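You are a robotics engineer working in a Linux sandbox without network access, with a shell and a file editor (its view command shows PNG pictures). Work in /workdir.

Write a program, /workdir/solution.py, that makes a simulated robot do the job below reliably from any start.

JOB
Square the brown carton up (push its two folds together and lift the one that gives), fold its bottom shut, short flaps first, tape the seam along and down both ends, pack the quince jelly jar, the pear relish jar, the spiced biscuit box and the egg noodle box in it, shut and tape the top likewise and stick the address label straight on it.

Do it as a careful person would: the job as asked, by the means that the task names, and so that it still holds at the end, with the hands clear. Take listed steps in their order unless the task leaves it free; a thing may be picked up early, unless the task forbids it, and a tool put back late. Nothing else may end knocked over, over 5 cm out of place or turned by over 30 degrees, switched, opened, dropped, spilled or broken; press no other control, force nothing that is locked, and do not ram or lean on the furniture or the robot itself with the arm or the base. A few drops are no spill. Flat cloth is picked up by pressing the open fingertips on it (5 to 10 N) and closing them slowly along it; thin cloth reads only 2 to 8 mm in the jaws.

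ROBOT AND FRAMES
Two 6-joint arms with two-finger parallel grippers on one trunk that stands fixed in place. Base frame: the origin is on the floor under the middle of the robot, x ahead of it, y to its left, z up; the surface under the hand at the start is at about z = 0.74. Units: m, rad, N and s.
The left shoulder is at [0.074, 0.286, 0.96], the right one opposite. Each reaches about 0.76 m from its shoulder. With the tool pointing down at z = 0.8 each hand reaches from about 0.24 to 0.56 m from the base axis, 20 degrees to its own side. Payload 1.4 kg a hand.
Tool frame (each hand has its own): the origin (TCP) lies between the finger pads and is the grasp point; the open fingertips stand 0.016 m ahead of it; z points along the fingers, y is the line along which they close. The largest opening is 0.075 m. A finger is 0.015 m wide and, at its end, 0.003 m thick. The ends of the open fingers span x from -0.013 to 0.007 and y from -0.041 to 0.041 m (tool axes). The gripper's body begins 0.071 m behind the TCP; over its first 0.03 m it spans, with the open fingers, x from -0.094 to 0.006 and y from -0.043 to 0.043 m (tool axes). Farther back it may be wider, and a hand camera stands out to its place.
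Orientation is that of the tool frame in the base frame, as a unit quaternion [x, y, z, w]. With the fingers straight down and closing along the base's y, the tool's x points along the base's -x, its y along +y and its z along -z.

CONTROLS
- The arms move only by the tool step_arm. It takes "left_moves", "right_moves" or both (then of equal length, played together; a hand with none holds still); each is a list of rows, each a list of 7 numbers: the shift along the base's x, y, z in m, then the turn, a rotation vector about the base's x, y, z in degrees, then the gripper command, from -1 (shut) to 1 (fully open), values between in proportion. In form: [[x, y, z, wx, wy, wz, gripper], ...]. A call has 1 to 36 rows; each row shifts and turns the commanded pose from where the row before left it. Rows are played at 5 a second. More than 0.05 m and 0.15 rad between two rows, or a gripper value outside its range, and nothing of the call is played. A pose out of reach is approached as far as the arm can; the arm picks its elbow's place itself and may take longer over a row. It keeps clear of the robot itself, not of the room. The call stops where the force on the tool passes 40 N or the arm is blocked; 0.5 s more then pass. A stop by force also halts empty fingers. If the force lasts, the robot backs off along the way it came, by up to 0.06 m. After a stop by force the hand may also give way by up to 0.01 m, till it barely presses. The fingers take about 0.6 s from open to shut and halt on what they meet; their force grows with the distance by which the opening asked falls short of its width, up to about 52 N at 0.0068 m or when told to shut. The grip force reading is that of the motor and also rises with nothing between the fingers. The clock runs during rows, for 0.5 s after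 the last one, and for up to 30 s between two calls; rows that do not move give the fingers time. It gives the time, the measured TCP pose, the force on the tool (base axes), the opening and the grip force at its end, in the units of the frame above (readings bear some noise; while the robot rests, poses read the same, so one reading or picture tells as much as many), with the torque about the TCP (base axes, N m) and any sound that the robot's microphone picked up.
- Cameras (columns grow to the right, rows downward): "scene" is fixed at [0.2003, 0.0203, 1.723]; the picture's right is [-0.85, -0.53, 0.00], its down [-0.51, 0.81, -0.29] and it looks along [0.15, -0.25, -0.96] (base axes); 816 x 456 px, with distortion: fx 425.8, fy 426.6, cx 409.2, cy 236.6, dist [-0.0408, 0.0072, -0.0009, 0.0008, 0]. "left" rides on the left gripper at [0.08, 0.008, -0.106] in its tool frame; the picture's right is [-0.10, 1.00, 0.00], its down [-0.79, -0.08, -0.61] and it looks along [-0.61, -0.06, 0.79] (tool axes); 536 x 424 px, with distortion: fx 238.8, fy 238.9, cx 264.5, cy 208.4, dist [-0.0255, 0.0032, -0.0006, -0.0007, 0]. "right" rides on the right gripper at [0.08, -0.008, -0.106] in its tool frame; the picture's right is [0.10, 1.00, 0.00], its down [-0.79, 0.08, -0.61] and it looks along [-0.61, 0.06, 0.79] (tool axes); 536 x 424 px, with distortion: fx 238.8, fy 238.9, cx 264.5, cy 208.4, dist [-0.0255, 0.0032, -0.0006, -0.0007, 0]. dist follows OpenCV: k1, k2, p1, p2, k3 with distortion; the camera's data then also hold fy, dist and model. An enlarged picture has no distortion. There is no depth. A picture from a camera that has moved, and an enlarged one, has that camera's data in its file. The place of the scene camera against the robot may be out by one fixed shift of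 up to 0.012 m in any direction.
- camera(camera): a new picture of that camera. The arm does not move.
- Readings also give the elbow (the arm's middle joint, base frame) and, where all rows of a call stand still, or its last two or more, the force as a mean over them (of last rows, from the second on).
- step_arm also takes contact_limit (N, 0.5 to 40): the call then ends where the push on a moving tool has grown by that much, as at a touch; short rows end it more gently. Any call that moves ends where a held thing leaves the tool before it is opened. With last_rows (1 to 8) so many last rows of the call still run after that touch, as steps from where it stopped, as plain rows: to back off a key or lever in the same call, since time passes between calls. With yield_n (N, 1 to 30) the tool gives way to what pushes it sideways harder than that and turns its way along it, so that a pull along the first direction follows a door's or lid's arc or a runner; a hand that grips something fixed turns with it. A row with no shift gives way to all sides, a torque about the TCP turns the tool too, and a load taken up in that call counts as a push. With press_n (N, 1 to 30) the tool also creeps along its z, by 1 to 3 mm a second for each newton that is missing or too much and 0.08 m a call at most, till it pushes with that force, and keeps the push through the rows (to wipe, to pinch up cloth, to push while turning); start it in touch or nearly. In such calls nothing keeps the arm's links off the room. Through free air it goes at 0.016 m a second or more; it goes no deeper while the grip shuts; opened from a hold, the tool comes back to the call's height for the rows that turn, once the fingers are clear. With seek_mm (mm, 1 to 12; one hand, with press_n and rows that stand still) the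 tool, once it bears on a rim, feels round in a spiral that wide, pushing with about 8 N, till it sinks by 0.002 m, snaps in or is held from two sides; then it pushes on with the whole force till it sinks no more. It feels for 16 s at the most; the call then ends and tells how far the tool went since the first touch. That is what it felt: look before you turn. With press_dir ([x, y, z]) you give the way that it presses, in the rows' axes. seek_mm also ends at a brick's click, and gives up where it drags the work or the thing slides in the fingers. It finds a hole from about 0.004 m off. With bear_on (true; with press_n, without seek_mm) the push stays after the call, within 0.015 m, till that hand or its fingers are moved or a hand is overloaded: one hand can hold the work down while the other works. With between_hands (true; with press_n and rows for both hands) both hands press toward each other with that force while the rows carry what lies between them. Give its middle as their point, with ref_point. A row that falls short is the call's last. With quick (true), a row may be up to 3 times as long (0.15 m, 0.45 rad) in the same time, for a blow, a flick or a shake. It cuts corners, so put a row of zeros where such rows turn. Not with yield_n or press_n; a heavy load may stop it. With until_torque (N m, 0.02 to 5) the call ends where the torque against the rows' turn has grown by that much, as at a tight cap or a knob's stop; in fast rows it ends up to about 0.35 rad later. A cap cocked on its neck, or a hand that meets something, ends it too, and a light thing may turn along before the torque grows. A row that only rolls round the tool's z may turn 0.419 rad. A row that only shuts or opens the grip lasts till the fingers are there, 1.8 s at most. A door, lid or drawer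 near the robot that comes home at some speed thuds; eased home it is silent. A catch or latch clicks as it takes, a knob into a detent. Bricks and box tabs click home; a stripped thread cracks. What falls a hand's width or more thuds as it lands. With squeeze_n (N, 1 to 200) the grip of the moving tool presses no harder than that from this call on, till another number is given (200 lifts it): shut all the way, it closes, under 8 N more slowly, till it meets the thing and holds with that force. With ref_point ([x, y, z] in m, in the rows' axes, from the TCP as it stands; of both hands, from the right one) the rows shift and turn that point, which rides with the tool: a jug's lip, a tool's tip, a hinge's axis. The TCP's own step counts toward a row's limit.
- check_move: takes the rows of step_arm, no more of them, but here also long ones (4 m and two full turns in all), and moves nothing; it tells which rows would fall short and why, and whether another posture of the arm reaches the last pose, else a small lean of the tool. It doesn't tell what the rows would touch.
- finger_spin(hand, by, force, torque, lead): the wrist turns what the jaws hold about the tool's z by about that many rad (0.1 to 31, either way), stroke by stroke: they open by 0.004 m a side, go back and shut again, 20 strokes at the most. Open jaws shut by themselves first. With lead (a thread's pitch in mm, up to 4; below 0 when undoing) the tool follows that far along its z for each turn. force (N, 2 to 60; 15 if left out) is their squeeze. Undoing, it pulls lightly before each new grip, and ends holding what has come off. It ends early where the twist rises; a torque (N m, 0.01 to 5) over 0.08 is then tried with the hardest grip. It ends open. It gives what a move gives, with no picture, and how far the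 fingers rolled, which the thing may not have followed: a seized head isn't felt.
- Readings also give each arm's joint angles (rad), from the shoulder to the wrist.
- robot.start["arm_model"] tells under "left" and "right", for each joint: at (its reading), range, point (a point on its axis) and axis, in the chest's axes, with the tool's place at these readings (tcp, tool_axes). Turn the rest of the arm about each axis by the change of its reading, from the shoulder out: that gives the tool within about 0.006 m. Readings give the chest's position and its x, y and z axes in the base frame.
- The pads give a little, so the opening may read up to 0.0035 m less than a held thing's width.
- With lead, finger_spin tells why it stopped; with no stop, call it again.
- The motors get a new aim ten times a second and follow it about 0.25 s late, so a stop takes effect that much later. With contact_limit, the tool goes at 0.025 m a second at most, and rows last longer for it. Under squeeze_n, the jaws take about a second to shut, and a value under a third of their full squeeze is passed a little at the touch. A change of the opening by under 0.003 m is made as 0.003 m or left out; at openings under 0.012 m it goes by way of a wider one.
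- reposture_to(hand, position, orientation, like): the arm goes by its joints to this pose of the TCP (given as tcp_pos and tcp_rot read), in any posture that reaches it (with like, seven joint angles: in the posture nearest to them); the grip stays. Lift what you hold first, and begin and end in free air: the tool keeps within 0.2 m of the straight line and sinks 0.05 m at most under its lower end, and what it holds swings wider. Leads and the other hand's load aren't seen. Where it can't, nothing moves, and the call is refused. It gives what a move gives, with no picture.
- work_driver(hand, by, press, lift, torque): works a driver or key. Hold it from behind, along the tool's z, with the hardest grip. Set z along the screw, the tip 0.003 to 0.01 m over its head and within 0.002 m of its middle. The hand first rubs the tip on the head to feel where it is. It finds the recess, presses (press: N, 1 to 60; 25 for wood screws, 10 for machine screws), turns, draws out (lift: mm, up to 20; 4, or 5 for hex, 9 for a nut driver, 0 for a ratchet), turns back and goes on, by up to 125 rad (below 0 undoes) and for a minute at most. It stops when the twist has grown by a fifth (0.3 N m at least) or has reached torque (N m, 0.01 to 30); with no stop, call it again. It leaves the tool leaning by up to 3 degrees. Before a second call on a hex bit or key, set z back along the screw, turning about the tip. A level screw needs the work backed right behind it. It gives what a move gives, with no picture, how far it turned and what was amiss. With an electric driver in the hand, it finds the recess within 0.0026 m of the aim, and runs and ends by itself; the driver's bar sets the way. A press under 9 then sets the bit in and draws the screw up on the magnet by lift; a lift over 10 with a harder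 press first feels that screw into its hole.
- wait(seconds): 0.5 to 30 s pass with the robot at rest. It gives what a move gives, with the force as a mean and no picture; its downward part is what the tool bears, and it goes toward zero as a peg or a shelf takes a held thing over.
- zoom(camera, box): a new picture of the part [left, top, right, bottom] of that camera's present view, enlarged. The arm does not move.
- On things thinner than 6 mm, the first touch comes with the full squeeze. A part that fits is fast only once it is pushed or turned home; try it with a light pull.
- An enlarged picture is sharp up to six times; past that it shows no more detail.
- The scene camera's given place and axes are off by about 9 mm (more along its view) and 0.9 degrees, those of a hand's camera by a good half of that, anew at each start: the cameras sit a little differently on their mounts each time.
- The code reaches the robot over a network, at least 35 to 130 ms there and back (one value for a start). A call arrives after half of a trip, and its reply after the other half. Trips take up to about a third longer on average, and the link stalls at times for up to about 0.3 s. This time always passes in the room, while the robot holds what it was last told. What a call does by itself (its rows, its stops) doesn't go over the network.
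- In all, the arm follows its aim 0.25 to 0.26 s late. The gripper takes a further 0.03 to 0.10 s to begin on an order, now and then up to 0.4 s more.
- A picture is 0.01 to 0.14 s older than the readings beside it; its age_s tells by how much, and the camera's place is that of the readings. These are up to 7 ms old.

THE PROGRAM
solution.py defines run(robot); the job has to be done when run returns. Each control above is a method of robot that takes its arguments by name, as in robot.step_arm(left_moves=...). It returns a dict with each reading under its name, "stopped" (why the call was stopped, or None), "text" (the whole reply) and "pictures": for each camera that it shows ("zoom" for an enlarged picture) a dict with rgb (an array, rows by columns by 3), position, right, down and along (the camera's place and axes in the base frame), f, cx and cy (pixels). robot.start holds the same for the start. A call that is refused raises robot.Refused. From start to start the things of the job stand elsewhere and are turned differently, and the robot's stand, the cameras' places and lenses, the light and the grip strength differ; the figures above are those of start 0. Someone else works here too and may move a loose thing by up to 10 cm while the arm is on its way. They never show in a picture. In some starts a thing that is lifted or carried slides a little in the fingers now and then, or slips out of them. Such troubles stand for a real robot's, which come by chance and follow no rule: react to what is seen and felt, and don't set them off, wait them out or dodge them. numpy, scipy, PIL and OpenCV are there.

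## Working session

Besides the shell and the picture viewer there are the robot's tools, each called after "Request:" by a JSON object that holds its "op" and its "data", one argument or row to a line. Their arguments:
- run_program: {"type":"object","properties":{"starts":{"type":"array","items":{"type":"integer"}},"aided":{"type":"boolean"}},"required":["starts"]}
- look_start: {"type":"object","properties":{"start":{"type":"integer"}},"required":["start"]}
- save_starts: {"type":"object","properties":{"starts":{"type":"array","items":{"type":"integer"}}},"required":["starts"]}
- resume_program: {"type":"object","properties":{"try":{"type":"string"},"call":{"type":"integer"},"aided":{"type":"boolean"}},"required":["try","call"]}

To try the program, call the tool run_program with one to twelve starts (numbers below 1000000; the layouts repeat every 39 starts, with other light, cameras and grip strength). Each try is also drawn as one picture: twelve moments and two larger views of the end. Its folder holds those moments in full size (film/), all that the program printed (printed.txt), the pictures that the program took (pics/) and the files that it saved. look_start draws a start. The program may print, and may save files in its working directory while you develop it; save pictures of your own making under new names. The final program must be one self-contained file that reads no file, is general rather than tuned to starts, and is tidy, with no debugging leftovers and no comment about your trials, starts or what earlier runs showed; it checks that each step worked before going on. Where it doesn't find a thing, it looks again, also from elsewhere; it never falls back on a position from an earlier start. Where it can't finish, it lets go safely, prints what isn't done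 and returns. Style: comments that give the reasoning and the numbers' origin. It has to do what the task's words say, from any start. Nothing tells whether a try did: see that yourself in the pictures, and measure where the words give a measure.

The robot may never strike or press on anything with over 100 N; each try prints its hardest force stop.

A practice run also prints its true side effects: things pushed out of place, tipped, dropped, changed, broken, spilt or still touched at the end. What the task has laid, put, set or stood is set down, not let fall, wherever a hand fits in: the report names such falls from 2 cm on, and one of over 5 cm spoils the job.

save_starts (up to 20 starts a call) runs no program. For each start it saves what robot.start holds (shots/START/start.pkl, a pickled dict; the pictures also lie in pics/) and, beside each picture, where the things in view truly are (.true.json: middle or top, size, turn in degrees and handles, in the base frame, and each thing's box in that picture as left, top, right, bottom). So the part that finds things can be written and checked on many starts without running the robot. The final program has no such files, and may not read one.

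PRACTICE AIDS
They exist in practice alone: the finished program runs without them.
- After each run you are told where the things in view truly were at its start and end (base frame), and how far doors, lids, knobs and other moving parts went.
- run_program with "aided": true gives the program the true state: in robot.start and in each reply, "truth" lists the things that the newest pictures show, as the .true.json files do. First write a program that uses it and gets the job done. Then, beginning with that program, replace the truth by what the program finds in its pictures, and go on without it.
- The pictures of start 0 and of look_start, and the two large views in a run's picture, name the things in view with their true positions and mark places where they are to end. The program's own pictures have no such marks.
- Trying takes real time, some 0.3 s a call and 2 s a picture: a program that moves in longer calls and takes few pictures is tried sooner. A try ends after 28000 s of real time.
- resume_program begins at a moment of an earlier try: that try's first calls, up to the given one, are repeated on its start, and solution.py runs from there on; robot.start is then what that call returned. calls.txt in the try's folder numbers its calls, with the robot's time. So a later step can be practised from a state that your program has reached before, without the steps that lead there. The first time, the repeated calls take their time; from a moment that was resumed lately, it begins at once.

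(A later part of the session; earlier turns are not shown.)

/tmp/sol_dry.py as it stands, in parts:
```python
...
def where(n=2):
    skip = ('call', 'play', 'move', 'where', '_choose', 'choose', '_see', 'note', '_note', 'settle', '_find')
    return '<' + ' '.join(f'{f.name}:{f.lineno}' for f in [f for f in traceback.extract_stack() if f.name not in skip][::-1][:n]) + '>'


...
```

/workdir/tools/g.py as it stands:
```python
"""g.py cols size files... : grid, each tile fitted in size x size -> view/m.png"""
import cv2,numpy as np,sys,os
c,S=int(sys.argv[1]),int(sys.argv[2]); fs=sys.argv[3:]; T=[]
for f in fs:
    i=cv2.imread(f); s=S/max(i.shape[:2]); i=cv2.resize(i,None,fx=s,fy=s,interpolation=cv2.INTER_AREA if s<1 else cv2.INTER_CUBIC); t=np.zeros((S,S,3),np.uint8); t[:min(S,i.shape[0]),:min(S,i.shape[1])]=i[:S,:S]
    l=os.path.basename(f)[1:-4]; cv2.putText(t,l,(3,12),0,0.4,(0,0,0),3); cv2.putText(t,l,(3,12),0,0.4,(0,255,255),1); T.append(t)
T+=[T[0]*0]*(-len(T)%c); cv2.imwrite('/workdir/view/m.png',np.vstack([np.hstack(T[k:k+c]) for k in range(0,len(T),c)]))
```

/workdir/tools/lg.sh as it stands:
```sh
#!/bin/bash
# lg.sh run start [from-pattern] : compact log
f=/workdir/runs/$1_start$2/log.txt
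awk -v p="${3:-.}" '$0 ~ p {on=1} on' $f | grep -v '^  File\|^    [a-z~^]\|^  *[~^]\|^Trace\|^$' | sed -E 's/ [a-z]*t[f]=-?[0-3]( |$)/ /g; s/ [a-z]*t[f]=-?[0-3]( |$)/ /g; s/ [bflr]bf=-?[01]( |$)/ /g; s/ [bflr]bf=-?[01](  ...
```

Request:
{"op": "run_program", "data": {
  "starts": [9,16,11,28],
  "aided": true
}}

```text
start 9: the program ran to its end; ended at 613 s after 382 calls; force stops 0; side effects: none; picture: runs/053_start9/film.png
truly, at the start (base frame, m): brown carton middle [0.477, -0.168, 0.742], turned -112.0 degrees; quince jelly jar middle [0.353, 0.123, 0.782], turned -86.0 degrees; brown carton inside top [0.435, -0.151, 0.811], turned -112.0 degrees; pear relish jar middle [0.36, 0.027, 0.782], turned -86.0 degrees; spiced biscuit box middle [0.437, 0.133, 0.776], turned -86.0 degrees; egg noodle box middle [0.446, 0.024, 0.781], turned -86.0 degrees; address label middle [0.561, 0.091, 0.823], turned -86.0 degrees; brown carton front bottom flap middle [0.398, -0.136, 0.742], turned to 0.0 degrees (shut 90.0, open 0.0); brown carton left bottom flap middle [0.412, -0.112, 0.748], turned to 0.0 degrees (shut 90.0, open 0.0); brown carton back bottom flap middle [0.347, -0.261, 0.75], turned to 0.0 degrees (shut 90.0, open 0.0); brown carton right bottom flap middle [0.341, -0.288, 0.744], turned to -0.0 degrees (shut 90.0, open 0.0); brown carton left wall middle [0.487, -0.143, 0.748], turned to 2.0 degrees (shut 90.0, open 0.0); parts board middle [0.486, 0.085, 0.744], turned -86.0 degrees; brown carton back wall middle [0.426, -0.293, 0.75], turned to 178.0 degrees (shut 90.0, open 0.0); label feeder middle [0.587, 0.093, 0.785], turned -86.0 degrees; brown carton left top flap middle [0.562, -0.173, 0.748], turned to 0.0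 degrees (shut 90.0, open 0.0)
truly, at the end (base frame, m): brown carton middle [0.428, -0.108, 0.859], turned -180.0 degrees; quince jelly jar middle [0.353, 0.125, 0.782], turned -86.0 degrees; brown carton inside top [0.428, -0.177, 0.904], turned -180.0 degrees; pear relish jar middle [0.36, 0.029, 0.782], turned -86.0 degrees; spiced biscuit box middle [0.437, 0.136, 0.776], turned -86.0 degrees; egg noodle box middle [0.446, 0.026, 0.781], turned -86.0 degrees; address label middle [0.561, 0.093, 0.823], turned -86.0 degrees; brown carton right bottom flap middle [0.364, -0.179, 0.906], turned to 89.9 degrees (shut 90.0, open 0.0); brown carton back bottom flap middle [0.425, -0.212, 0.909], turned to 90.3 degrees (shut 90.0, open 0.0); brown carton back wall middle [0.426, -0.247, 0.859], turned to 91.5 degrees (shut 90.0, open 0.0); brown carton right wall middle [0.33, -0.178, 0.859], turned to 88.5 degrees (shut 90.0, open 0.0); brown carton front bottom flap middle [0.428, -0.143, 0.909], turned to 90.3 degrees (shut 90.0, open 0.0); brown carton left bottom flap middle [0.489, -0.176, 0.906], turned to 89.9 degrees (shut 90.0, open 0.0); brown carton right top flap middle [0.33, -0.178, 0.778], turned to -0.1 degrees (shut 90.0, open 0.0); brown carton front top flap middle [0.428, -0.109, 0.774], turned to 1.0 degrees (shut 90.0, open 0.0); brown carton left wall middle [0.524, -0.177, 0.859], turned to 88.5 degrees (shut 90.0, open 0.0)
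truly, parts that move: brown carton front bottom flap turns from 90 (shut) to 0 (open) degrees: 0 at the start, -1.6 to 90.3 on the way, 90.3 at the end; brown carton left bottom flap turns from 90 (shut) to 0 (open) degrees: 0 at the start, 0 to 95.8 on the way, 89.9 at the end; brown carton back bottom flap turns from 90 (shut) to 0 (open) degrees: 0 at the start, -2.5 to 90.3 on the way, 90.3 at the end; brown carton right bottom flap turns from 90 (shut) to 0 (open) degrees: -0 at the start, -3.7 to 94.6 on the way, 89.9 at the end; brown carton left wall turns from 90 (shut) to 0 (open) degrees: 2 at the start, 2 to 135 on the way, 88.5 at the end; brown carton back wall turns from 90 (shut) to 0 (open) degrees: 178 at the start, 45 to 178 on the way, 91.5 at the end; brown carton left top flap turns from 90 (shut) to 0 (open) degrees: 0 at the start, 0 to 0.4 on the way, 0.3 at the end; brown carton front top flap turns from 90 (shut) to 0 (open) degrees: 0 at the start, -0.8 to 1.4 on the way, 1 at the end
FAILED in spin Trouble('the left arm was stopped on its way') call 381 t=613

start 16: the program ran to its end; ended at 1205 s after 817 calls; force stops 0; side effects: parcel back top is still touched; parcel front top is still touched; picture: runs/053_start16/film.png
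truly, at the start (base frame, m): brown carton middle [0.532, -0.255, 0.742], turned -81.0 degrees; quince jelly jar middle [0.396, 0.017, 0.782], turned -90.0 degrees; brown carton inside top [0.488, -0.262, 0.811], turned -81.0 degrees; pear relish jar middle [0.396, -0.079, 0.782], turned -90.0 degrees; spiced biscuit box middle [0.481, 0.021, 0.776], turned -90.0 degrees; egg noodle box middle [0.481, -0.089, 0.781], turned -90.0 degrees; address label middle [0.601, -0.031, 0.823], turned -90.0 degrees; brown carton left bottom flap middle [0.448, -0.24, 0.748], turned to 0.0 degrees (shut 90.0, open 0.0); brown carton front bottom flap middle [0.448, -0.268, 0.742], turned to 0.0 degrees (shut 90.0, open 0.0); brown carton back bottom flap middle [0.468, -0.401, 0.75], turned to 0.0 degrees (shut 90.0, open 0.0); brown carton left wall middle [0.528, -0.228, 0.748], turned to 2.0 degrees (shut 90.0, open 0.0); brown carton back wall middle [0.552, -0.389, 0.75], turned to 178.0 degrees (shut 90.0, open 0.0); brown carton left top flap middle [0.608, -0.216, 0.748], turned to 0.0 degrees (shut 90.0, open 0.0); brown carton front top flap middle [0.616, -0.242, 0.742], turned to 0.0 degrees (shut 90.0, open 0.0); brown carton back top flap middle [0.636, -0.376, 0.75], turned to 0.0 degrees (shut 90.0, open 0.0); parts board middle [0.526, -0.031, 0.744], turned -90.0 degrees
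truly, at the end (base frame, m): brown carton middle [0.349, -0.287, 0.792], turned 89.0 degrees; pear relish jar middle [0.453, -0.324, 0.781], turned 92.0 degrees; address label middle [0.601, -0.029, 0.823], turned -90.0 degrees; brown carton right top flap middle [0.421, -0.222, 0.84], turned to 89.0 degrees (shut 90.0, open 0.0); brown carton back top flap middle [0.456, -0.283, 0.856], turned to 67.5 degrees (shut 90.0, open 0.0); brown carton front top flap middle [0.382, -0.287, 0.852], turned to 74.6 degrees (shut 90.0, open 0.0); brown carton right wall middle [0.42, -0.188, 0.792], turned to 87.6 degrees (shut 90.0, open 0.0); brown carton back wall middle [0.488, -0.283, 0.792], turned to 92.4 degrees (shut 90.0, open 0.0); brown carton left top flap middle [0.417, -0.347, 0.84], turned to 89.2 degrees (shut 90.0, open 0.0); brown carton left wall middle [0.418, -0.382, 0.792], turned to 87.6 degrees (shut 90.0, open 0.0); brown carton left bottom flap middle [0.417, -0.347, 0.745], turned to 89.6 degrees (shut 90.0, open 0.0); blue tape gun middle [0.446, -0.767, 0.789], turned 89.0 degrees; parts board middle [0.525, -0.584, 0.744], turned -92.0 degrees; parts board middle [0.526, -0.029, 0.744], turned -90.0 degrees; label feeder middle [0.627, -0.029, 0.785], turned -90.0 degrees; leaflet middle [0.838, -0.246, 0.873], turned -97.0 degrees
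truly, parts that move: brown carton left bottom flap turns from 90 (shut) to 0 (open) degrees: 0 at the start, 0 to 96.6 on the way, 89.6 at the end; brown carton front bottom flap turns from 90 (shut) to 0 (open) degrees: 0 at the start, -2.3 to 90.3 on the way, 90 at the end; brown carton back bottom flap turns from 90 (shut) to 0 (open) degrees: 0 at the start, -5.9 to 90.3 on the way, 90 at the end; brown carton left wall turns from 90 (shut) to 0 (open) degrees: 2 at the start, 2 to 135 on the way, 87.6 at the end; brown carton back wall turns from 90 (shut) to 0 (open) degrees: 178 at the start, 45 to 178 on the way, 92.4 at the end; brown carton left top flap turns from 90 (shut) to 0 (open) degrees: 0 at the start, -1.6 to 93.5 on the way, 89.2 at the end; brown carton front top flap turns from 90 (shut) to 0 (open) degrees: 0 at the start, -3 to 90.3 on the way, 74.6 at the end; brown carton back top flap turns from 90 (shut) to 0 (open) degrees: 0 at the start, -0.4 to 88.7 on the way, 67.5 at the end
FAILED in seam2 Trouble('the right arm was stopped on its way') call 816 t=1205

start 11: the program ran to its end; ended at 112 s after 55 calls; force stops 0; side effects: parcel right is still touched; picture: runs/053_start11/film.png
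truly, at the start (base frame, m): brown carton middle [0.353, -0.291, 0.742], turned -66.0 degrees; quince jelly jar middle [0.517, -0.029, 0.782], turned 101.0 degrees; brown carton inside top [0.312, -0.309, 0.811], turned -66.0 degrees; pear relish jar middle [0.499, 0.065, 0.782], turned 101.0 degrees; spiced biscuit box middle [0.435, -0.05, 0.776], turned 101.0 degrees; egg noodle box middle [0.413, 0.058, 0.781], turned 101.0 degrees; address label middle [0.307, -0.021, 0.823], turned 101.0 degrees; brown carton left bottom flap middle [0.267, -0.299, 0.748], turned to 0.0 degrees (shut 90.0, open 0.0); brown carton left wall middle [0.342, -0.266, 0.748], turned to 2.0 degrees (shut 90.0, open 0.0); brown carton front bottom flap middle [0.275, -0.326, 0.742], turned to 0.0 degrees (shut 90.0, open 0.0); brown carton left top flap middle [0.416, -0.233, 0.748], turned to 0.0 degrees (shut 90.0, open 0.0); brown carton front top flap middle [0.431, -0.257, 0.742], turned to 0.0 degrees (shut 90.0, open 0.0); brown carton back bottom flap middle [0.329, -0.449, 0.75], turned to 0.0 degrees (shut 90.0, open 0.0); brown carton back wall middle [0.407, -0.415, 0.75], turned to 178.0 degrees (shut 90.0, open 0.0); brown carton back top flap middle [0.485, -0.381, 0.75], turned to 0.0 degrees (shut 90.0, open 0.0); label feeder middle [0.281, -0.026, 0.785], turned 101.0 degrees
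truly, at the end (base frame, m): brown carton middle [0.403, -0.207, 0.742], turned -79.0 degrees; quince jelly jar middle [0.517, -0.029, 0.782], turned 101.0 degrees; brown carton inside top [0.359, -0.216, 0.811], turned -79.0 degrees; pear relish jar middle [0.499, 0.065, 0.782], turned 101.0 degrees; spiced biscuit box middle [0.435, -0.049, 0.776], turned 101.0 degrees; egg noodle box middle [0.413, 0.059, 0.781], turned 101.0 degrees; address label middle [0.307, -0.021, 0.823], turned 101.0 degrees; brown carton right wall middle [0.435, -0.366, 0.744], turned to 2.0 degrees (shut 90.0, open 0.0); brown carton back wall middle [0.429, -0.339, 0.75], turned to 178.0 degrees (shut 90.0, open 0.0); brown carton right bottom flap middle [0.355, -0.382, 0.744], turned to -0.0 degrees (shut 90.0, open 0.0); brown carton back bottom flap middle [0.346, -0.356, 0.75], turned to 0.0 degrees (shut 90.0, open 0.0); brown carton back top flap middle [0.513, -0.322, 0.75], turned to 0.0 degrees (shut 90.0, open 0.0); brown carton front bottom flap middle [0.319, -0.224, 0.742], turned to 0.0 degrees (shut 90.0, open 0.0); brown carton front top flap middle [0.486, -0.19, 0.742], turned to 0.0 degrees (shut 90.0, open 0.0); brown carton left wall middle [0.397, -0.18, 0.748], turned to 2.0 degrees (shut 90.0, open 0.0); brown carton left bottom flap middle [0.317, -0.196, 0.748], turned to 0.0 degrees (shut 90.0, open 0.0)
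truly, parts that move: brown carton left bottom flap turns from 90 (shut) to 0 (open) degrees: 0 at the start, 0 to 0 on the way, 0 at the end; brown carton left wall turns from 90 (shut) to 0 (open) degrees: 2 at the start, 2 to 2 on the way, 2 at the end; brown carton front bottom flap turns from 90 (shut) to 0 (open) degrees: 0 at the start, 0 to 0 on the way, 0 at the end; brown carton left top flap turns from 90 (shut) to 0 (open) degrees: 0 at the start, 0 to 0 on the way, 0 at the end; brown carton front top flap turns from 90 (shut) to 0 (open) degrees: 0 at the start, 0 to 0 on the way, 0 at the end; brown carton back bottom flap turns from 90 (shut) to 0 (open) degrees: 0 at the start, 0 to 0 on the way, 0 at the end; brown carton back wall turns from 90 (shut) to 0 (open) degrees: 178 at the start, 178 to 178 on the way, 178 at the end; brown carton back top flap turns from 90 (shut) to 0 (open) degrees: 0 at the start, 0 to 0 on the way, 0 at the end
FAILED in open Trouble('the left hand has no room to work') call 54 t=110

start 28: the program ran to its end; ended at 608 s after 373 calls; force stops 0; side effects: none; picture: runs/053_start28/film.png
truly, at the start (base frame, m): quince jelly jar middle [0.365, 0.137, 0.782], turned -95.0 degrees; brown carton inside top [0.434, -0.153, 0.811], turned -115.0 degrees; pear relish jar middle [0.358, 0.042, 0.782], turned -95.0 degrees; spiced biscuit box middle [0.45, 0.135, 0.776], turned -95.0 degrees; egg noodle box middle [0.442, 0.025, 0.781], turned -95.0 degrees; address label middle [0.566, 0.073, 0.823], turned -95.0 degrees; brown carton back bottom flap middle [0.342, -0.259, 0.75], turned to 0.0 degrees (shut 90.0, open 0.0); brown carton back wall middle [0.419, -0.294, 0.75], turned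 to 178.0 degrees (shut 90.0, open 0.0); brown carton front bottom flap middle [0.398, -0.136, 0.742], turned to 0.0 degrees (shut 90.0, open 0.0); brown carton left bottom flap middle [0.413, -0.113, 0.748], turned to 0.0 degrees (shut 90.0, open 0.0); brown carton left wall middle [0.486, -0.146, 0.748], turned to 2.0 degrees (shut 90.0, open 0.0); brown carton back top flap middle [0.496, -0.33, 0.75], turned to 0.0 degrees (shut 90.0, open 0.0); brown carton front top flap middle [0.552, -0.207, 0.742], turned to 0.0 degrees (shut 90.0, open 0.0); brown carton left top flap middle [0.56, -0.18, 0.748], turned to 0.0 degrees (shut 90.0, open 0.0); blue tape gun middle [0.475, -0.551, 0.777], turned -11.0 degrees; parts board middle [0.491, 0.079, 0.744], turned -95.0 degrees
truly, at the end (base frame, m): brown carton middle [0.434, -0.104, 0.859], turned -179.0 degrees; quince jelly jar middle [0.365, 0.139, 0.782], turned -95.0 degrees; brown carton inside top [0.435, -0.173, 0.904], turned -179.0 degrees; pear relish jar middle [0.358, 0.043, 0.782], turned -95.0 degrees; spiced biscuit box middle [0.45, 0.136, 0.776], turned -95.0 degrees; egg noodle box middle [0.442, 0.026, 0.781], turned -95.0 degrees; address label middle [0.566, 0.074, 0.823], turned -95.0 degrees; brown carton back bottom flap middle [0.43, -0.208, 0.91], turned to 90.0 degrees (shut 90.0, open 0.0); brown carton right bottom flap middle [0.37, -0.175, 0.906], turned to 89.8 degrees (shut 90.0, open 0.0); brown carton back wall middle [0.431, -0.242, 0.859], turned to 92.2 degrees (shut 90.0, open 0.0); brown carton right wall middle [0.336, -0.175, 0.859], turned to 87.8 degrees (shut 90.0, open 0.0); brown carton front bottom flap middle [0.434, -0.138, 0.91], turned to 90.1 degrees (shut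 90.0, open 0.0); brown carton left bottom flap middle [0.495, -0.171, 0.906], turned to 89.8 degrees (shut 90.0, open 0.0); brown carton right top flap middle [0.336, -0.174, 0.778], turned to -0.0 degrees (shut 90.0, open 0.0); brown carton front top flap middle [0.434, -0.104, 0.774], turned to 0.8 degrees (shut 90.0, open 0.0); brown carton left wall middle [0.529, -0.172, 0.859], turned to 87.8 degrees (shut 90.0, open 0.0)
truly, parts that move: brown carton back bottom flap turns from 90 (shut) to 0 (open) degrees: 0 at the start, -2.9 to 90.1 on the way, 90 at the end; brown carton back wall turns from 90 (shut) to 0 (open) degrees: 178 at the start, 45 to 178 on the way, 92.2 at the end; brown carton front bottom flap turns from 90 (shut) to 0 (open) degrees: 0 at the start, -1.1 to 90.3 on the way, 90.1 at the end; brown carton left bottom flap turns from 90 (shut) to 0 (open) degrees: 0 at the start, 0 to 95.6 on the way, 89.8 at the end; brown carton left wall turns from 90 (shut) to 0 (open) degrees: 2 at the start, 2 to 135 on the way, 87.8 at the end; brown carton back top flap turns from 90 (shut) to 0 (open) degrees: 0 at the start, -0.8 to 1.8 on the way, 0.1 at the end; brown carton front top flap turns from 90 (shut) to 0 (open) degrees: 0 at the start, -0.3 to 1.9 on the way, 0.8 at the end; brown carton left top flap turns from 90 (shut) to 0 (open) degrees: 0 at the start, -0.1 to 0 on the way, -0.1 at the end
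FAILED in spin Trouble('the left arm was stopped on its way') call 372 t=608
```

```bash
cd /workdir; cat /tmp/dry_all.txt | cut -c1-180; for s in 9 28; do echo; W=230 tools/lg.sh 053 $s 'ck down1' | tail -11; done
```

```text
FAIL [6] label is out of reach stick_label:2417 plan_label:2367
FAIL [11] left hand has no room to work open_carton:1582 push_folds:1562 pin_lower_flap:1524 :2586 choose:1300
FAIL [23] left hand has no room to work stick_label:2427 plan_dabs:2409 :2586 choose:1300
ok 36 of 39 time 1090
<take_flap:1632 take_short:1696> median 0.68 worst -0.34(31) 0.09(0) 0.09(1) 0.09(2) 0.09(3)
<take_flap:1632 square_up:1729> median 1.12 worst 0.37(16) 0.7(15) 0.7(23) 0.7(24) 1.0(2)
<take_flap:1632 fold_long:1825> median 1.0 worst -0.52(23) -0.49(38) -0.48(0) -0.48(26) -0.46(33)
label median 0.59 worst -0.6(6) 0.53(23) 0.56(18) 0.58(4) 0.58(7)
relay median 1.0 worst 0.05(25) 0.08(6) 1.0(1) 1.0(1) 1.0(1)

[362 573s] choose l 1.17 #196/540 az=-30 tilt=60 x=[-0.1 0.6 -0.8] 0.2s <quarter_turn:2116>
[362 573s] choose r 1.02 #341/720 az=60 tilt=8 x=[-0.9 -0.5 -0.1] 0.4s <quarter_turn:2116>
[364 584s] RESYNC right [1.2 -1.5 -4.9 13.5 -0.6 0.5] <check_aim:239 go:1306>
[369 594s] SEE q=0.60 n=3 d=[-1. -1.] p=[0.419 -0.191 0.91 ] yaw=-88.2 skew=1.3 folds=[90, 90, 90, 90] | C=[0.352, -0.189, 0.859] yaw=-87 tilt=90 bbf=90 fbf=90 lbf=90 lw=88 rbf=90 <carton_moved:1439>
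[380 607s] SEE q=0.49 n=3 d=[3. 2.] p=[0.423 -0.181 0.91 ] yaw=179.8 skew=1.3 folds=[90, 90, 90, 90] | C=[0.428, -0.108, 0.859] yaw=-180 tilt=90 bbf=90 fbf=90 lbf=90 lw=88 rbf=90 <quarter_turn:2128>
[380 607s] choose l 1.18 #14/540 az=0 tilt=30 x=[-0.4 0.9 -0.2] 0.2s <quarter_turn:2116>
[380 607s] choose r 1.07 #375/720 az=60 tilt=15 x=[-0.9 -0.5 -0.2] 0.3s <quarter_turn:2116>
[381 613s] SHORT ] left hand out of reach, approached as far as the arm can: row 18 (row 18: the arm would meet the other arm; short by 0.025 m and 0.105 rad) right_tcp_pos: [0.3434, -0.2769, 0.9638] right_tcp_rot: [0.479, 0.875, 
[381 613s] Traceback (most recent call last):
sol.Trouble: the left arm was stopped on its way
[382 613s] NOTE failed l: F=[-0.2 0. 0.1] err=[0. 0. 0.] w=0.0000 r: F=[0.2 -0.2 -1.4] err=[1. 1. 2.] w=0.0000 C=[0.428, -0.108, 0.859] yaw=-180 tilt=90 bbf=90 fbf=90 lbf=90 rbf=90

[354 565s] choose l 1.13 #193/540 az=-30 tilt=60 x=[0.2 0.9 -0.4] 0.2s <quarter_turn:2116>
[354 565s] choose r 1.02 #164/720 az=30 tilt=2 x=[-0.9 -0.5 -0. ] 0.4s <quarter_turn:2116>
[355 575s] RESYNC right [1. -1.3 -4.4 11.2 0.4 -0.5] <check_aim:239 go:1306>
[360 584s] SEE q=0.44 n=3 d=[1. -1.] p=[0.41 -0.168 0.91 ] yaw=-86.0 skew=0.5 folds=[90, 90, 90, 90] | C=[0.352, -0.163, 0.859] yaw=-84 tilt=90 bbf=90 fbf=90 lbf=90 lw=88 rbf=90 <carton_moved:1439>
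[371 599s] SEE q=0.43 n=3 d=[-1. 2.] p=[0.419 -0.184 0.91 ] yaw=179.4 skew=0.5 folds=[90, 90, 90, 90] | C=[0.434, -0.104, 0.859] yaw=-179 tilt=90 bbf=90 fbf=90 lbf=90 lw=88 rbf=90 <quarter_turn:2128>
[371 599s] choose l 1.17 #14/540 az=0 tilt=30 x=[-0.4 0.9 -0.2] 0.3s <quarter_turn:2116>
[371 599s] choose r 1.07 #196/720 az=30 tilt=8 x=[-1. 0. -0.1] 0.4s <quarter_turn:2116>
[372 608s] SHORT ] left hand out of reach, approached as far as the arm can: row 32 (row 32: the arm would meet the other arm; short by 0.005 m and 0.105 rad) right_tcp_pos: [0.3558, -0.2755, 0.9641] right_tcp_rot: [0.495, 0.868, 
[372 608s] Traceback (most recent call last):
sol.Trouble: the left arm was stopped on its way
[373 608s] NOTE failed l: F=[0.1 -0. -0.2] err=[0. 0. 0.] w=0.0000 r: F=[0.2 -0.1 -1.9] err=[-1. 1. 2.] w=0.0000 C=[0.434, -0.104, 0.859] yaw=-179 tilt=90 bbf=90 fbf=90 lbf=90 rbf=90
```

```bash
cd /workdir; W=200 tools/lg.sh 053 16 'ck down2' | grep -v 'choose\|^.*SEE.*carton_moved' | head -90
```

```text
[460 717s] == ck down2
[461 723s] RESYNC right [-0.1 0.3 -9.1 10.9 -1.1 -0.4] <check_aim:239 go:1306>
[473 740s] NOTE clamped l: F=[2. -9.4 -1.7] err=[-1. 1. 2.] w=0.0751 r: F=[0. 6.3 -0.6] err=[3. -2. 2.] w=0.0734 C=[0.5, -0.282, 0.86] yaw=96 tilt=90 bbf=90 fbf=90 lbf=90 lw=88 rbf=90
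[475 742s] NOTE s4 l: F=[-1.1 -3.6 1.5] err=[-4. 0. -6.] w=0.0751 r: F=[0.1 5.4 -0.4] err=[3. 1. 1.] w=0.0734 C=[0.504, -0.284, 0.855] yaw=95 tilt=71 bbf=90 fbf=90 lbf=90 lw=88 rbf=90
[477 743s] NOTE s8 l: F=[-0.4 -4.6 1. ] err=[-4. 0. -2.] w=0.0751 r: F=[0.3 5.7 -0.7] err=[3. 1. 2.] w=0.0734 C=[0.495, -0.286, 0.841] yaw=94 tilt=52 bbf=90 lbf=90 lw=88 rbf=90
[479 744s] NOTE s12 l: F=[-0.8 -3.4 1.1] err=[-5. 0. -1.] w=0.0751 r: F=[-0. 5.5 -0.2] err=[1. 2. 1.] w=0.0734 C=[0.479, -0.287, 0.815] yaw=93 tilt=33 bbf=90 lbf=90 lw=88 rbf=90
[481 746s] NOTE s16 l: F=[-0.4 -4.5 0.7] err=[-3. -0. 0.] w=0.0751 r: F=[0.7 5.8 -1.3] err=[3. 2. 4.] w=0.0733 C=[0.479, -0.29, 0.79] yaw=91 tilt=25 bbf=90 lbf=90 lw=88 rbf=90
[483 748s] NOTE s20 l: F=[-0.3 -4.9 1. ] err=[-1. -1. -0.] w=0.0751 r: F=[0.7 6.1 -1.2] err=[-1. 2. 3.] w=0.0733 C=[0.447, -0.292, 0.743] yaw=89 tilt=1 bbf=90 lbf=90 lw=88 rbf=90
[485 749s] NOTE laid l: F=[-0.2 -5.4 -0.7] err=[-0. -1. -1.] w=0.0751 r: F=[0.6 5.8 -2.2] err=[-0. 2. 1.] w=0.0733 C=[0.445, -0.292, 0.742] yaw=88 tilt=0 bbf=90 lbf=90 lw=88 rbf=90
[490 758s] SEE q=0.52 n=2 d=[-3. 6.] p=[0.392 -0.275 0.811] yaw=-90.2 skew=-3.7 | C=[0.445, -0.29, 0.742] yaw=89 tilt=0 bbf=90 fbf=90 lbf=90 lw=88 rbf=90 <lay_over:2189>
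[490 758s] == ck lay
[500 780s] NOTE pinch l: F=[0.1 -0.1 0.4] err=[-1. 0. -0.] w=0.0751 r: F=[0.5 -0. 0.3] err=[2. -1. 1.] w=0.0029 C=[0.46, -0.291, 0.777] yaw=89 tilt=46 bbf=90 lw=88 rbf=90
[503 786s] NOTE stood l: F=[0.1 -0.1 0.4] err=[-1. 0. -0.] w=0.0751 r: F=[0. -1.4 -6. ] err=[6. 2. 8.] w=0.0029 C=[0.423, -0.22, 0.792] yaw=2 tilt=90 bbf=90 btf=10 lw=88 rbf=90
[507 790s] SEE q=0.49 n=2 d=[2. 10.] p=[0.426 -0.271 0.843] yaw=-177.1 skew=-4.3 folds=[0, 0, 0, 2] | C=[0.423, -0.212, 0.792] yaw=2 tilt=90 bbf=90 lbf=90 lw=88 <stand_up:1688>
[507 790s] == ck stand2
[509 790s] FIND the biscuit box q=0.76 [0.47 0.032 91.397] moved [1. 2. 1.] <look_goods:2643>
[511 790s] FIND the noodle box q=0.64 [0.471 -0.077 91.517] moved [0. 2. 1.] <look_goods:2643>
[513 790s] FIND a jar q=0.64 [0.388 -0.069 0. ] moved [-0. 1. 0.] <look_goods:2643>
[515 790s] FIND a jar q=0.78 [0.386 0.027 0. ] moved [0. 2. 0.] <look_goods:2643>
[515 790s] == ck goods
[515 790s] direct a jar 1.16
[518 799s] FIND a jar q=0.64 [0.387 0.029 0. ] moved [1. 2. 0.] <pick_up:1905>
[529 810s] NOTE grip l: F=[0.2 -0.2 0.9] err=[-2. 0. -1.] w=0.0751 r: F=[-0. -0.2 -0. ] err=[1. 2. -0.] w=0.0495 C=[0.423, -0.212, 0.792] yaw=2 tilt=90 fbf=90 lbf=90 lw=88 rbf=90
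[535 822s] HELD q=0.53 n=2 slid=[-2.2 4.8 -0.7] +-[1.3 2.2 1.8] w=0.0495 F=[0.2 0.5 -0.4] <_held:2608>
[537 822s] SEE q=0.51 n=2 d=[-2. -0.] p=[0.424 -0.271 0.843] yaw=-177.1 skew=-4.3 folds=[0, 0, 1, 4] | C=[0.423, -0.212, 0.792] yaw=2 tilt=90 fbf=90 lbf=90 lw=88 <put_in:2288>
[545 832s] NOTE in l: F=[0.3 -0.1 1.1] err=[-3. -1. -1.] w=0.0751 r: F=[-0.1 -0.4 0.6] err=[-0. 3. 0.] w=0.0493 C=[0.423, -0.212, 0.792] yaw=2 tilt=90 bbf=90 fbf=90 lbf=90 lw=88 rbf=90
[548 837s] NOTE left l: F=[0.3 -0.2 1.1] err=[-3. -1. -1.] w=0.0751 r: F=[0.1 -0.1 -1.2] err=[0. 1. 3.] w=0.0583 C=[0.422, -0.215, 0.792] yaw=0 tilt=90 bbf=90 fbf=90 lbf=90 lw=88 rbf=90
[549 840s] == ck pack0
[549 840s] direct a jar 1.17
[552 846s] FIND a jar q=0.59 [0.388 -0.068 0. ] moved [-0. 1. 0.] <pick_up:1905>
[563 858s] NOTE grip l: F=[0.3 -0.2 1.1] err=[-3. -1. -1.] w=0.0751 r: F=[0. -0.8 1.8] err=[-1. 3. -3.] w=0.0499 C=[0.422, -0.215, 0.792] yaw=0 tilt=90 fbf=90 lbf=90 lw=88 rbf=90
[568 866s] HELD q=0.68 n=1 slid=[-0.9 2.4 -0.3] +-[1.5 2.3 1.8] w=0.0499 F=[0.6 0.3 -0.8] <_held:2608>
[570 866s] SEE q=0.56 n=2 d=[-3. -2.] p=[0.421 -0.273 0.843] yaw=-178.0 skew=-4.3 folds=[0, 0, 1, 2] | C=[0.422, -0.215, 0.792] yaw=0 tilt=90 bbf=90 lbf=90 lw=88 <put_in:2288>
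[576 874s] NOTE in l: F=[0.3 -0.1 0.9] err=[-3. -1. -1.] w=0.0751 r: F=[0.2 0. -0.6] err=[-1. 0. 0.] w=0.0499 C=[0.422, -0.215, 0.792] yaw=0 tilt=90 bbf=90 fbf=90 lbf=90 lw=88 rbf=90
[579 878s] NOTE left l: F=[0.3 -0.1 0.9] err=[-3. -1. -1.] w=0.0751 r: F=[0.1 -0.1 1.1] err=[-3. 2. -3.] w=0.0587 C=[0.421, -0.218, 0.792] yaw=-2 tilt=90 bbf=90 fbf=90 lbf=90 lw=88 rbf=90
[580 880s] == ck pack1
[580 880s] direct the noodle box 1.08
[583 886s] FIND the noodle box q=0.70 [0.473 -0.076 91.276] moved [1. 0. -0.] <pick_up:1905>
[594 898s] NOTE grip l: F=[0.3 -0.1 0.9] err=[-3. -1. -1.] w=0.0751 r: F=[-0.1 0. 0.4] err=[1. -1. -2.] w=0.0580 C=[0.42, -0.218, 0.792] yaw=-2 tilt=90 bbf=90 fbf=90 lbf=90 rbf=90
[599 905s] HELD q=0.83 n=2 slid=[-2.5 5.8 0.8] +-[1.3 2. 1.4] w=0.0580 F=[-0. -0. -0.1] <_held:2608>
[601 905s] SEE q=0.58 n=2 d=[-2. -3.] p=[0.419 -0.276 0.843] yaw=-179.9 skew=-4.3 folds=[0, 0, 1, 3] | C=[0.42, -0.218, 0.792] yaw=-2 tilt=90 fbf=90 lw=88 rbf=90 <put_in:2288>
[609 915s] NOTE in l: F=[0.3 -0.2 0.9] err=[-3. -1. -1.] w=0.0751 r: F=[-0.1 0.1 -0.1] err=[1. 1. 1.] w=0.0580 C=[0.42, -0.218, 0.792] yaw=-2 tilt=90 bbf=90 fbf=90 lbf=90 rbf=90
[612 919s] NOTE left l: F=[0.3 -0.2 0.9] err=[-3. -1. -1.] w=0.0751 r: F=[-0.1 -0.1 1.7] err=[-2. 1. -3.] w=0.0680 C=[0.42, -0.218, 0.792] yaw=-2 tilt=90 bbf=90 fbf=90 lbf=90 lw=88 rbf=90
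[613 921s] == ck pack2
[613 921s] direct the biscuit box -0.6
[613 921s] spot [0.4 -0.08] 0.035 [1.3 1.3 0.9 -0.2 1.2 1.3 1.3]
[613 921s] relay the biscuit box 1.0 ('left', array([-0.77, 0. , -0.64]))
[617 930s] FIND the biscuit box q=0.57 [0.47 0.033 90.693] moved [-0. 1. -1.] <pick_up:1905>
[628 943s] NOTE grip l: F=[-0.2 -0.6 -0.8] err=[3. 2. 0.] w=0.0468 r: F=[0.4 -0.5 -2.4] err=[1. -3. 1.] w=0.0680 C=[0.42, -0.218, 0.792] yaw=-2 tilt=90 fbf=90 rbf=90
[637 953s] NOTE down l: F=[-0.4 0.1 -0.3] err=[-1. 1. 1.] w=0.0468 r: F=[0.4 -0.4 -2. ] err=[1. -2. 0.] w=0.0680 C=[0.42, -0.218, 0.792] yaw=-2 tilt=90 fbf=90 lbf=90 lw=88 rbf=90
[640 964s] direct the biscuit box 1.21
[643 970s] FIND the biscuit box q=0.65 [0.396 -0.078 121.38 ] moved [-4. 2. -0.] <pick_up:1905>
[653 982s] NOTE grip l: F=[0.4 0.2 -3.3] err=[-1. 3. 4.] w=0.0707 r: F=[-0.3 0. 0.2] err=[2. 0. -0.] w=0.0466 C=[0.42, -0.218, 0.792] yaw=-2 tilt=90 fbf=90 lbf=90 lw=88 rbf=90
[658 991s] HELD q=0.77 n=2 slid=[1.2 8. 2.1] +-[1.5 1.9 1.8] w=0.0466 F=[0.7 0.3 -1.1] <_held:2608>
[660 991s] SEE q=0.59 n=2 d=[-1. -0.] p=[0.418 -0.277 0.843] yaw=179.6 skew=-4.3 folds=[0, 0, 1, 0] | C=[0.42, -0.218, 0.792] yaw=-2 tilt=90 bbf=90 lw=88 rbf=90 <put_in:2288>
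[668 1001s] NOTE in l: F=[0.4 0.2 -3.7] err=[-1. 3. 4.] w=0.0707 r: F=[0.4 -0.1 -1.1] err=[-0. -0. 1.] w=0.0466 C=[0.42, -0.218, 0.792] yaw=-2 tilt=90 bbf=90 fbf=90 lbf=90 rbf=90
[671 1004s] NOTE left l: F=[0.4 0.2 -3.7] err=[-1. 3. 4.] w=0.0707 r: F=[0.3 -0.1 -0.7] err=[-0. -1. 1.] w=0.0565 C=[0.42, -0.218, 0.792] yaw=-2 tilt=90 bbf=90 fbf=90 lbf=90 rbf=90
[672 1007s] == ck pack3
[681 1023s] NOTE pinch l: F=[0.4 0.2 -3.9] err=[-1. 3. 5.] w=0.0707 r: F=[-0.3 0.2 -0.2] err=[2. -1. 1.] w=0.0029 C=[0.42, -0.217, 0.792] yaw=-1 tilt=90 bbf=90 fbf=90 lbf=90 lw=88 
[684 1031s] SEE q=0.43 n=2 d=[-3. -4.] p=[0.418 -0.285 0.843] yaw=-90.5 skew=-4.3 folds=[0, 0, 1, 0] | C=[0.352, -0.296, 0.792] yaw=89 tilt=90 bbf=90 fbf=90 lbf=90 lw=88 <draw_to_work:1708>
[686 1035s] NOTE prefold l: F=[0.4 0.3 -3.9] err=[-1. 3. 5.] w=0.0707 r: F=[-0.9 1.2 -2.8] err=[6. 0. 0.] w=0.0029 C=[0.352, -0.296, 0.792] yaw=89 tilt=90 bbf=90 fbf=90 lbf=90 ltf=55 lw=88 
[691 1040s] SEE q=0.50 n=2 d=[0. -1.] p=[0.418 -0.285 0.843] yaw=-90.0 skew=-2.8 folds=[0, 23, 1, 0] | C=[0.352, -0.296, 0.792] yaw=89 tilt=90 fbf=90 lbf=90 ltf=25 lw=88 <start_fold:1755>
[691 1040s] RESYNC right [1.3 -1.9 3.6 -2.7 1.5 0.9] <check_aim:239 go:1306>
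[700 1055s] NOTE pinch l: F=[0.5 0.3 -4.4] err=[-2. 3. 5.] w=0.0707 r: F=[0.1 -0.3 0.2] err=[-0. 1. -1.] w=0.0029 C=[0.352, -0.296, 0.792] yaw=89 tilt=90 bbf=90 fbf=90 ltf=25 rbf=90
[702 1059s] NOTE prefold l: F=[0.5 0.3 -4.4] err=[-2. 3. 5.] w=0.0707 r: F=[-0.4 0.1 -4.1] err=[-1. -0. 0.] w=0.0029 C=[0.352, -0.297, 0.792] yaw=89 tilt=90 bbf=90 fbf=90 ltf=25 rbf=90 rtf=55
[707 1064s] SEE q=0.47 n=2 d=[1. 1.] p=[0.417 -0.285 0.843] yaw=-89.9 skew=-3.5 folds=[26, 23, 1, 0] | C=[0.352, -0.297, 0.792] yaw=89 tilt=90 fbf=90 ltf=25 lw=88 rbf=90 rtf=26 <start_fold:1755>
[707 1064s] == ck pre2
[714 1082s] NOTE shorts l: F=[-0.4 0.3 -2.6] err=[1. 1. 3.] w=0.0000 r: F=[1.4 3.1 -6. ] err=[-0. -15. 6.] w=0.0743 C=[0.352, -0.297, 0.792] yaw=89 tilt=90 bbf=90 ltf=82 lw=88 rbf=90 rtf=85
[722 1088s] SEE q=0.60 n=3 d=[-0. 8.] p=[0.416 -0.276 0.843] yaw=-89.3 skew=-2.7 folds=[91, 85, 1, 0] | C=[0.351, -0.288, 0.792] yaw=89 tilt=90 bbf=90 fbf=90 ltf=92 lw=88 rtf=90 <press_shorts:1808>
[722 1088s] OFF [0.0112 0.0179 -0.0033]
[726 1090s] SEE q=0.53 n=3 d=[0. 3.] p=[0.417 -0.273 0.843] yaw=-90.2 skew=-3.3 folds=[51, 50, 3, 0] | C=[0.351, -0.288, 0.792] yaw=89 tilt=90 bbf=90 ltf=52 lw=88 rbf=90 rtf=48 <lift_off_shorts:1819>
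[726 1090s] RESYNC right [-4.6 -0.2 -0.5 0. 5. -5. ] <check_aim:239 go:1306>
[727 1096s] RESYNC left [-0.4 0.2 -2.4 4. -0.6 -2.1] <check_aim:239 go:1306>
[733 1106s] NOTE shorts l: F=[0.3 -0.8 -3. ] err=[-1. 2. -0.] w=0.0000 r: F=[1.3 0.5 -5.3] err=[0. -2. 4.] w=0.0747 C=[0.351, -0.288, 0.792] yaw=89 tilt=90 bbf=90 ltf=88 lw=88 rbf=90 rtf=88
[739 1109s] SEE q=0.60 n=3 d=[1. -2.] p=[0.416 -0.277 0.843] yaw=-89.4 skew=-1.1 folds=[93, 100, 3, 0] | C=[0.351, -0.288, 0.792] yaw=89 tilt=90 bbf=90 fbf=90 ltf=92 lw=88 rtf=92 <press_shorts:1808>
[739 1109s] OFF [-0.0032 0.0177 -0.0033]
[739 1109s] == ck shorts2
[750 1123s] NOTE pinch l: F=[-0.7 1.2 0.3] err=[1. 1. -3.] w=0.0031 r: F=[-0.2 0.1 -4.1] err=[-1. -1. -0.] w=0.0749 C=[0.351, -0.288, 0.792] yaw=90 tilt=90 bbf=90 fbf=90 ltf=92 lw=88 rtf=93
[752 1126s] NOTE part l: F=[-0.2 1.3 -2.7] err=[-3. -0. -2.] w=0.0031 r: F=[-0.2 0.1 -4.1] err=[-1. -1. -0.] w=0.0749 C=[0.351, -0.288, 0.792] yaw=90 tilt=90 bbf=90 fbf=90 ftf=32 ltf=92 lw=88 rtf=93
[754 1129s] NOTE folded l: F=[0. 0.8 -2.7] err=[-2. -1. -0.] w=0.0029 r: F=[-0.7 0.2 -3.7] err=[2. -1. 0.] w=0.0749 C=[0.35, -0.287, 0.792] yaw=89 tilt=90 bbf=90 fbf=90 ftf=72 ltf=92 lw=88 rtf=93
[763 1138s] SEE q=0.49 n=3 d=[-3. 0.] p=[0.416 -0.275 0.843] yaw=-89.3 skew=-1.1 folds=[93, 100, 90, 0] | C=[0.35, -0.287, 0.792] yaw=89 tilt=90 fbf=90 ftf=90 lbf=90 ltf=90 lw=88 rbf=90 rtf=90 <press_
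[774 1155s] NOTE pinch l: F=[-0.4 0.7 0.8] err=[-1. 1. -5.] w=0.0029 r: F=[0.6 -0.1 -8.4] err=[-5. -0. -2.] w=0.0000 C=[0.349, -0.287, 0.792] yaw=89 tilt=90 btf=4 fbf=90 ftf=90 lbf=90 ltf=90 lw=88 rtf
[776 1158s] NOTE part l: F=[-0. 0.1 -3.3] err=[-1. 1. -3.] w=0.0029 r: F=[0.6 -0.1 -8.4] err=[-5. -0. -2.] w=0.0000 C=[0.349, -0.287, 0.792] yaw=89 tilt=90 btf=36 fbf=90 ftf=90 lbf=90 ltf=90 lw=88 rtf
[778 1162s] NOTE folded l: F=[-0.2 0.3 -2. ] err=[-1. 0. -2.] w=0.0029 r: F=[0.6 -0.1 -8.4] err=[-5. -1. -2.] w=0.0000 C=[0.349, -0.287, 0.792] yaw=89 tilt=90 btf=74 fbf=90 ftf=90 lbf=90 ltf=90 lw=88 
[784 1167s] SEE q=0.53 n=3 d=[-3. -1.] p=[0.415 -0.277 0.843] yaw=-89.5 skew=-1.1 folds=[93, 100, 90, 40] | C=[0.349, -0.287, 0.792] yaw=89 tilt=90 btf=36 fbf=90 ftf=90 lbf=90 ltf=90 lw=88 rtf=90 <pre
[791 1180s] NOTE held l: F=[-0.9 0.7 -7.2] err=[4. 2. -1.] w=0.0378 r: F=[0.6 -0.1 -8.3] err=[-5. -0. -2.] w=0.0000 C=[0.349, -0.287, 0.792] yaw=89 tilt=90 btf=88 ftf=90 lbf=90 ltf=90 lw=88 rbf=90 rtf
[795 1181s] APART [0.56, 0.42, 0.47, 0.37]
[795 1181s] == ck longs2
[798 1181s] FIND the tape gun q=0.50 [0.453 -0.572 35.245] moved [-1. 6. 0.] <take_gun:1975>
[802 1188s] FIND the tape gun q=0.46 [0.453 -0.573 35.457] moved [0. -1. 0.] <pick_up:1905>
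```

```bash
cd /workdir; W=330 tools/lg.sh 053 16 'ck longs2' | tail -12; echo; grep -h RESYNC runs/053_start*/log.txt | cut -c1-100 | head -40; cd runs/053_start16; python3 ../../tools/g.py 3 430 k0671* k0779* k0778* $(ls k08*fail*) film/$(ls film | tail -1) 2>/dev/null || (ls k067* k077* k08*; ls film)
```

```text
[795 1181s] == ck longs2
[798 1181s] FIND the tape gun q=0.50 [0.453 -0.572 35.245] moved [-1. 6. 0.] <take_gun:1975>
[802 1188s] FIND the tape gun q=0.46 [0.453 -0.573 35.457] moved [0. -1. 0.] <pick_up:1905>
[813 1200s] NOTE grip l: F=[-0.7 0.8 -7.2] err=[2. 1. -0.] w=0.0378 r: F=[-1. 0.5 1.7] err=[-0. -2. -3.] w=0.0218 C=[0.349, -0.287, 0.792] yaw=89 tilt=90 bbf=90 btf=89 ftf=90 ltf=90 rtf=90
[815 1203s] == ck gun3
[815 1203s] RESYNC right [0.3 -1.3 3.6 -2.3 1.7 -0.9] <check_aim:239 go:1306>
[816 1205s] STOP stopped in row 7 (right hand): the held thing left the tool; the commanded pose is now the measured one <go:1311 bring_gun:2019>
[816 1205s] Traceback (most recent call last):
sol.Trouble: the right arm was stopped on its way
[817 1205s] NOTE failed l: F=[-0.1 0.3 0.2] err=[0. 0. 0.] w=0.0380 r: F=[-0.4 -1. -5.3] err=[0. 0. 0.] w=0.0000 C=[0.349, -0.287, 0.792] yaw=89 tilt=90 bbf=90 btf=68 fbf=90 ftf=75 ltf=89 lw=88 rtf=89

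[306 503s]    RESYNC right [-2.8  0.6  1.4  3.9 -3.   2.9] <check_aim:239 go:1306>
[309 508s]    RESYNC right [-0.4 -1.6 -1.1 10.9  4.4  1.5] <check_aim:239 go:1306>
[348 553s]    RESYNC right [-2.2  1.6 -4.7  7.3 -5.4 -4. ] <check_aim:239 go:1306>
[359 580s]    RESYNC right [ 1.9 -1.4 -7.6 12.6 -0.9  1.1] <check_aim:239 go:1306>
[410 649s]    RESYNC right [-0.4  1.5 -2.5  2.4  0.6 -3.5] <check_aim:239 go:1306>
[420 667s]    RESYNC right [ 0.2  1.  -0.5  4.3 -1.3  1.2] <check_aim:239 go:1306>
[449 698s]    RESYNC right [-0.   1.  -3.3  6.4 -1.9 -1. ] <check_aim:239 go:1306>
[461 723s]    RESYNC right [-0.1  0.3 -9.1 10.9 -1.1 -0.4] <check_aim:239 go:1306>
[691 1040s]    RESYNC right [ 1.3 -1.9  3.6 -2.7  1.5  0.9] <check_aim:239 go:1306>
[726 1090s]    RESYNC right [-4.6 -0.2 -0.5  0.   5.  -5. ] <check_aim:239 go:1306>
[727 1096s]    RESYNC left [-0.4  0.2 -2.4  4.  -0.6 -2.1] <check_aim:239 go:1306>
[815 1203s]    RESYNC right [ 0.3 -1.3  3.6 -2.3  1.7 -0.9] <check_aim:239 go:1306>
[170 320s]    RESYNC right [-0.3 -1.6 -0.1  0.1  5.  -0.7] <check_aim:239 go:1306>
[302 496s]    RESYNC right [-1.8  0.2  5.2 -0.8  0.8 -1. ] <check_aim:239 go:1306>
[305 501s]    RESYNC right [-0.2 -2.4 -1.9  9.4  2.9  6.8] <check_aim:239 go:1306>
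[344 547s]    RESYNC right [-2.8  1.5 -2.   6.1 -3.2 -3. ] <check_aim:239 go:1306>
[355 575s]    RESYNC right [ 1.  -1.3 -4.4 11.2  0.4 -0.5] <check_aim:239 go:1306>
[158 297s]    RESYNC left [ 0.3  1.6 -3.5  2.7 -0.2  2.1] <check_aim:239 go:1306>
[310 506s]    RESYNC right [-0.   0.2  1.4  4.2 -1.3  2.5] <check_aim:239 go:1306>
[313 511s]    RESYNC right [-0.6 -0.8 -2.3  9.2  3.1  2.7] <check_aim:239 go:1306>
[352 555s]    RESYNC right [-1.7  1.7 -2.4  6.8 -3.  -3.3] <check_aim:239 go:1306>
[364 584s]    RESYNC right [ 1.2 -1.5 -4.9 13.5 -0.6  0.5] <check_aim:239 go:1306>
k0671_left.jpg
k0675_fit.jpg
k0774_pinch.jpg
k0776_part.jpg
k0778_folded.jpg
k0813_grip.jpg
k0817_failed.jpg
00_0s.png
01_37s.png
02_63s.png
03_141s.png
04_212s.png
05_302s.png
06_377s.png
07_522s.png
08_723s.png
09_945s.png
10_1049s.png
11_1205s.png
```

```bash
cd /workdir/runs/053_start16; ls pics | tail -3; ls k066* k067* k080*; python3 ../../tools/g.py 2 600 k0668_in.jpg k0813_grip.jpg k0817_failed.jpg film/11_1205s.png; sed -n '813,817p' calls.txt; python3 - <<'E'
import cv2
i=cv2.imread('/workdir/view/m.png'); import numpy as np
r=np.where(i.max((1,2))>12)[0]; cv2.imwrite('/workdir/view/m.png',i[r])
E
```

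```text
865_zoom.png
869_zoom.json
869_zoom.png
k0660_fit.jpg
k0668_in.jpg
k0671_left.jpg
k0675_fit.jpg
813 1199.8 s zoom
814 1200.8 s step_arm
815 1202.6 s step_arm
816 1205.1 s step_arm
817 1205.2 s zoomls: cannot access 'k080*': No such file or directory
```

View /workdir/view/m.png

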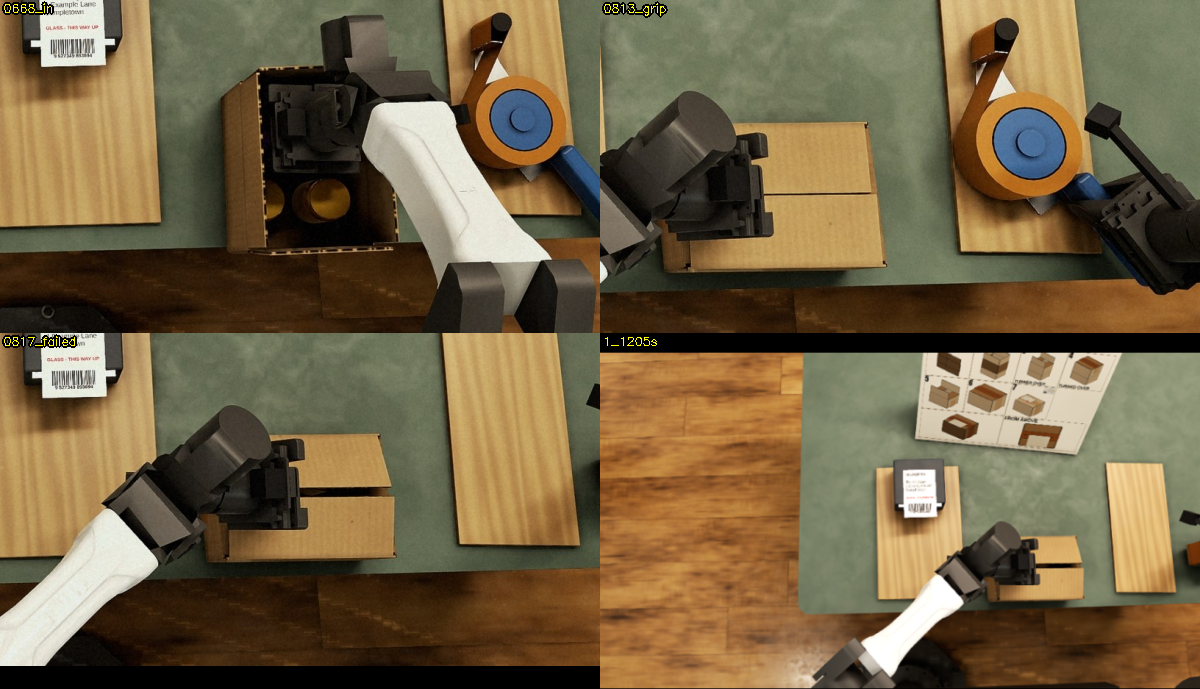

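```bash
cd /workdir/runs/053_start16; python3 - <<'E'
import cv2
i=cv2.imread('film.png'); print(i.shape); h=i.shape[0]; c=i[int(h*0.6):]; s=1300/c.shape[1]; cv2.imwrite('/workdir/view/m.png',cv2.resize(c,None,fx=s,fy=s,interpolation=cv2.INTER_AREA))
E
ls pics | tail -8; cat > /workdir/tools/ckl_t.py <<'E'
E
cat /workdir/tools/ckl.py
```

```text
(1000, 1280, 3)
853_left.json
853_left.png
854_right.json
854_right.png
865_zoom.json
865_zoom.png
869_zoom.json
869_zoom.png
import sys,runpy,pickle,glob
G=runpy.run_path('/workdir/solution.py')['run'].__globals__; G['_register'](); G['DRY']=True; globals().update({k:v for k,v in G.items() if not k.startswith('__')})
def load(run,name): return pickle.load(open(sorted(glob.glob(f'/workdir/runs/{run}/ck_*_{name}.pkl'))[-1],'rb'))[0]
```

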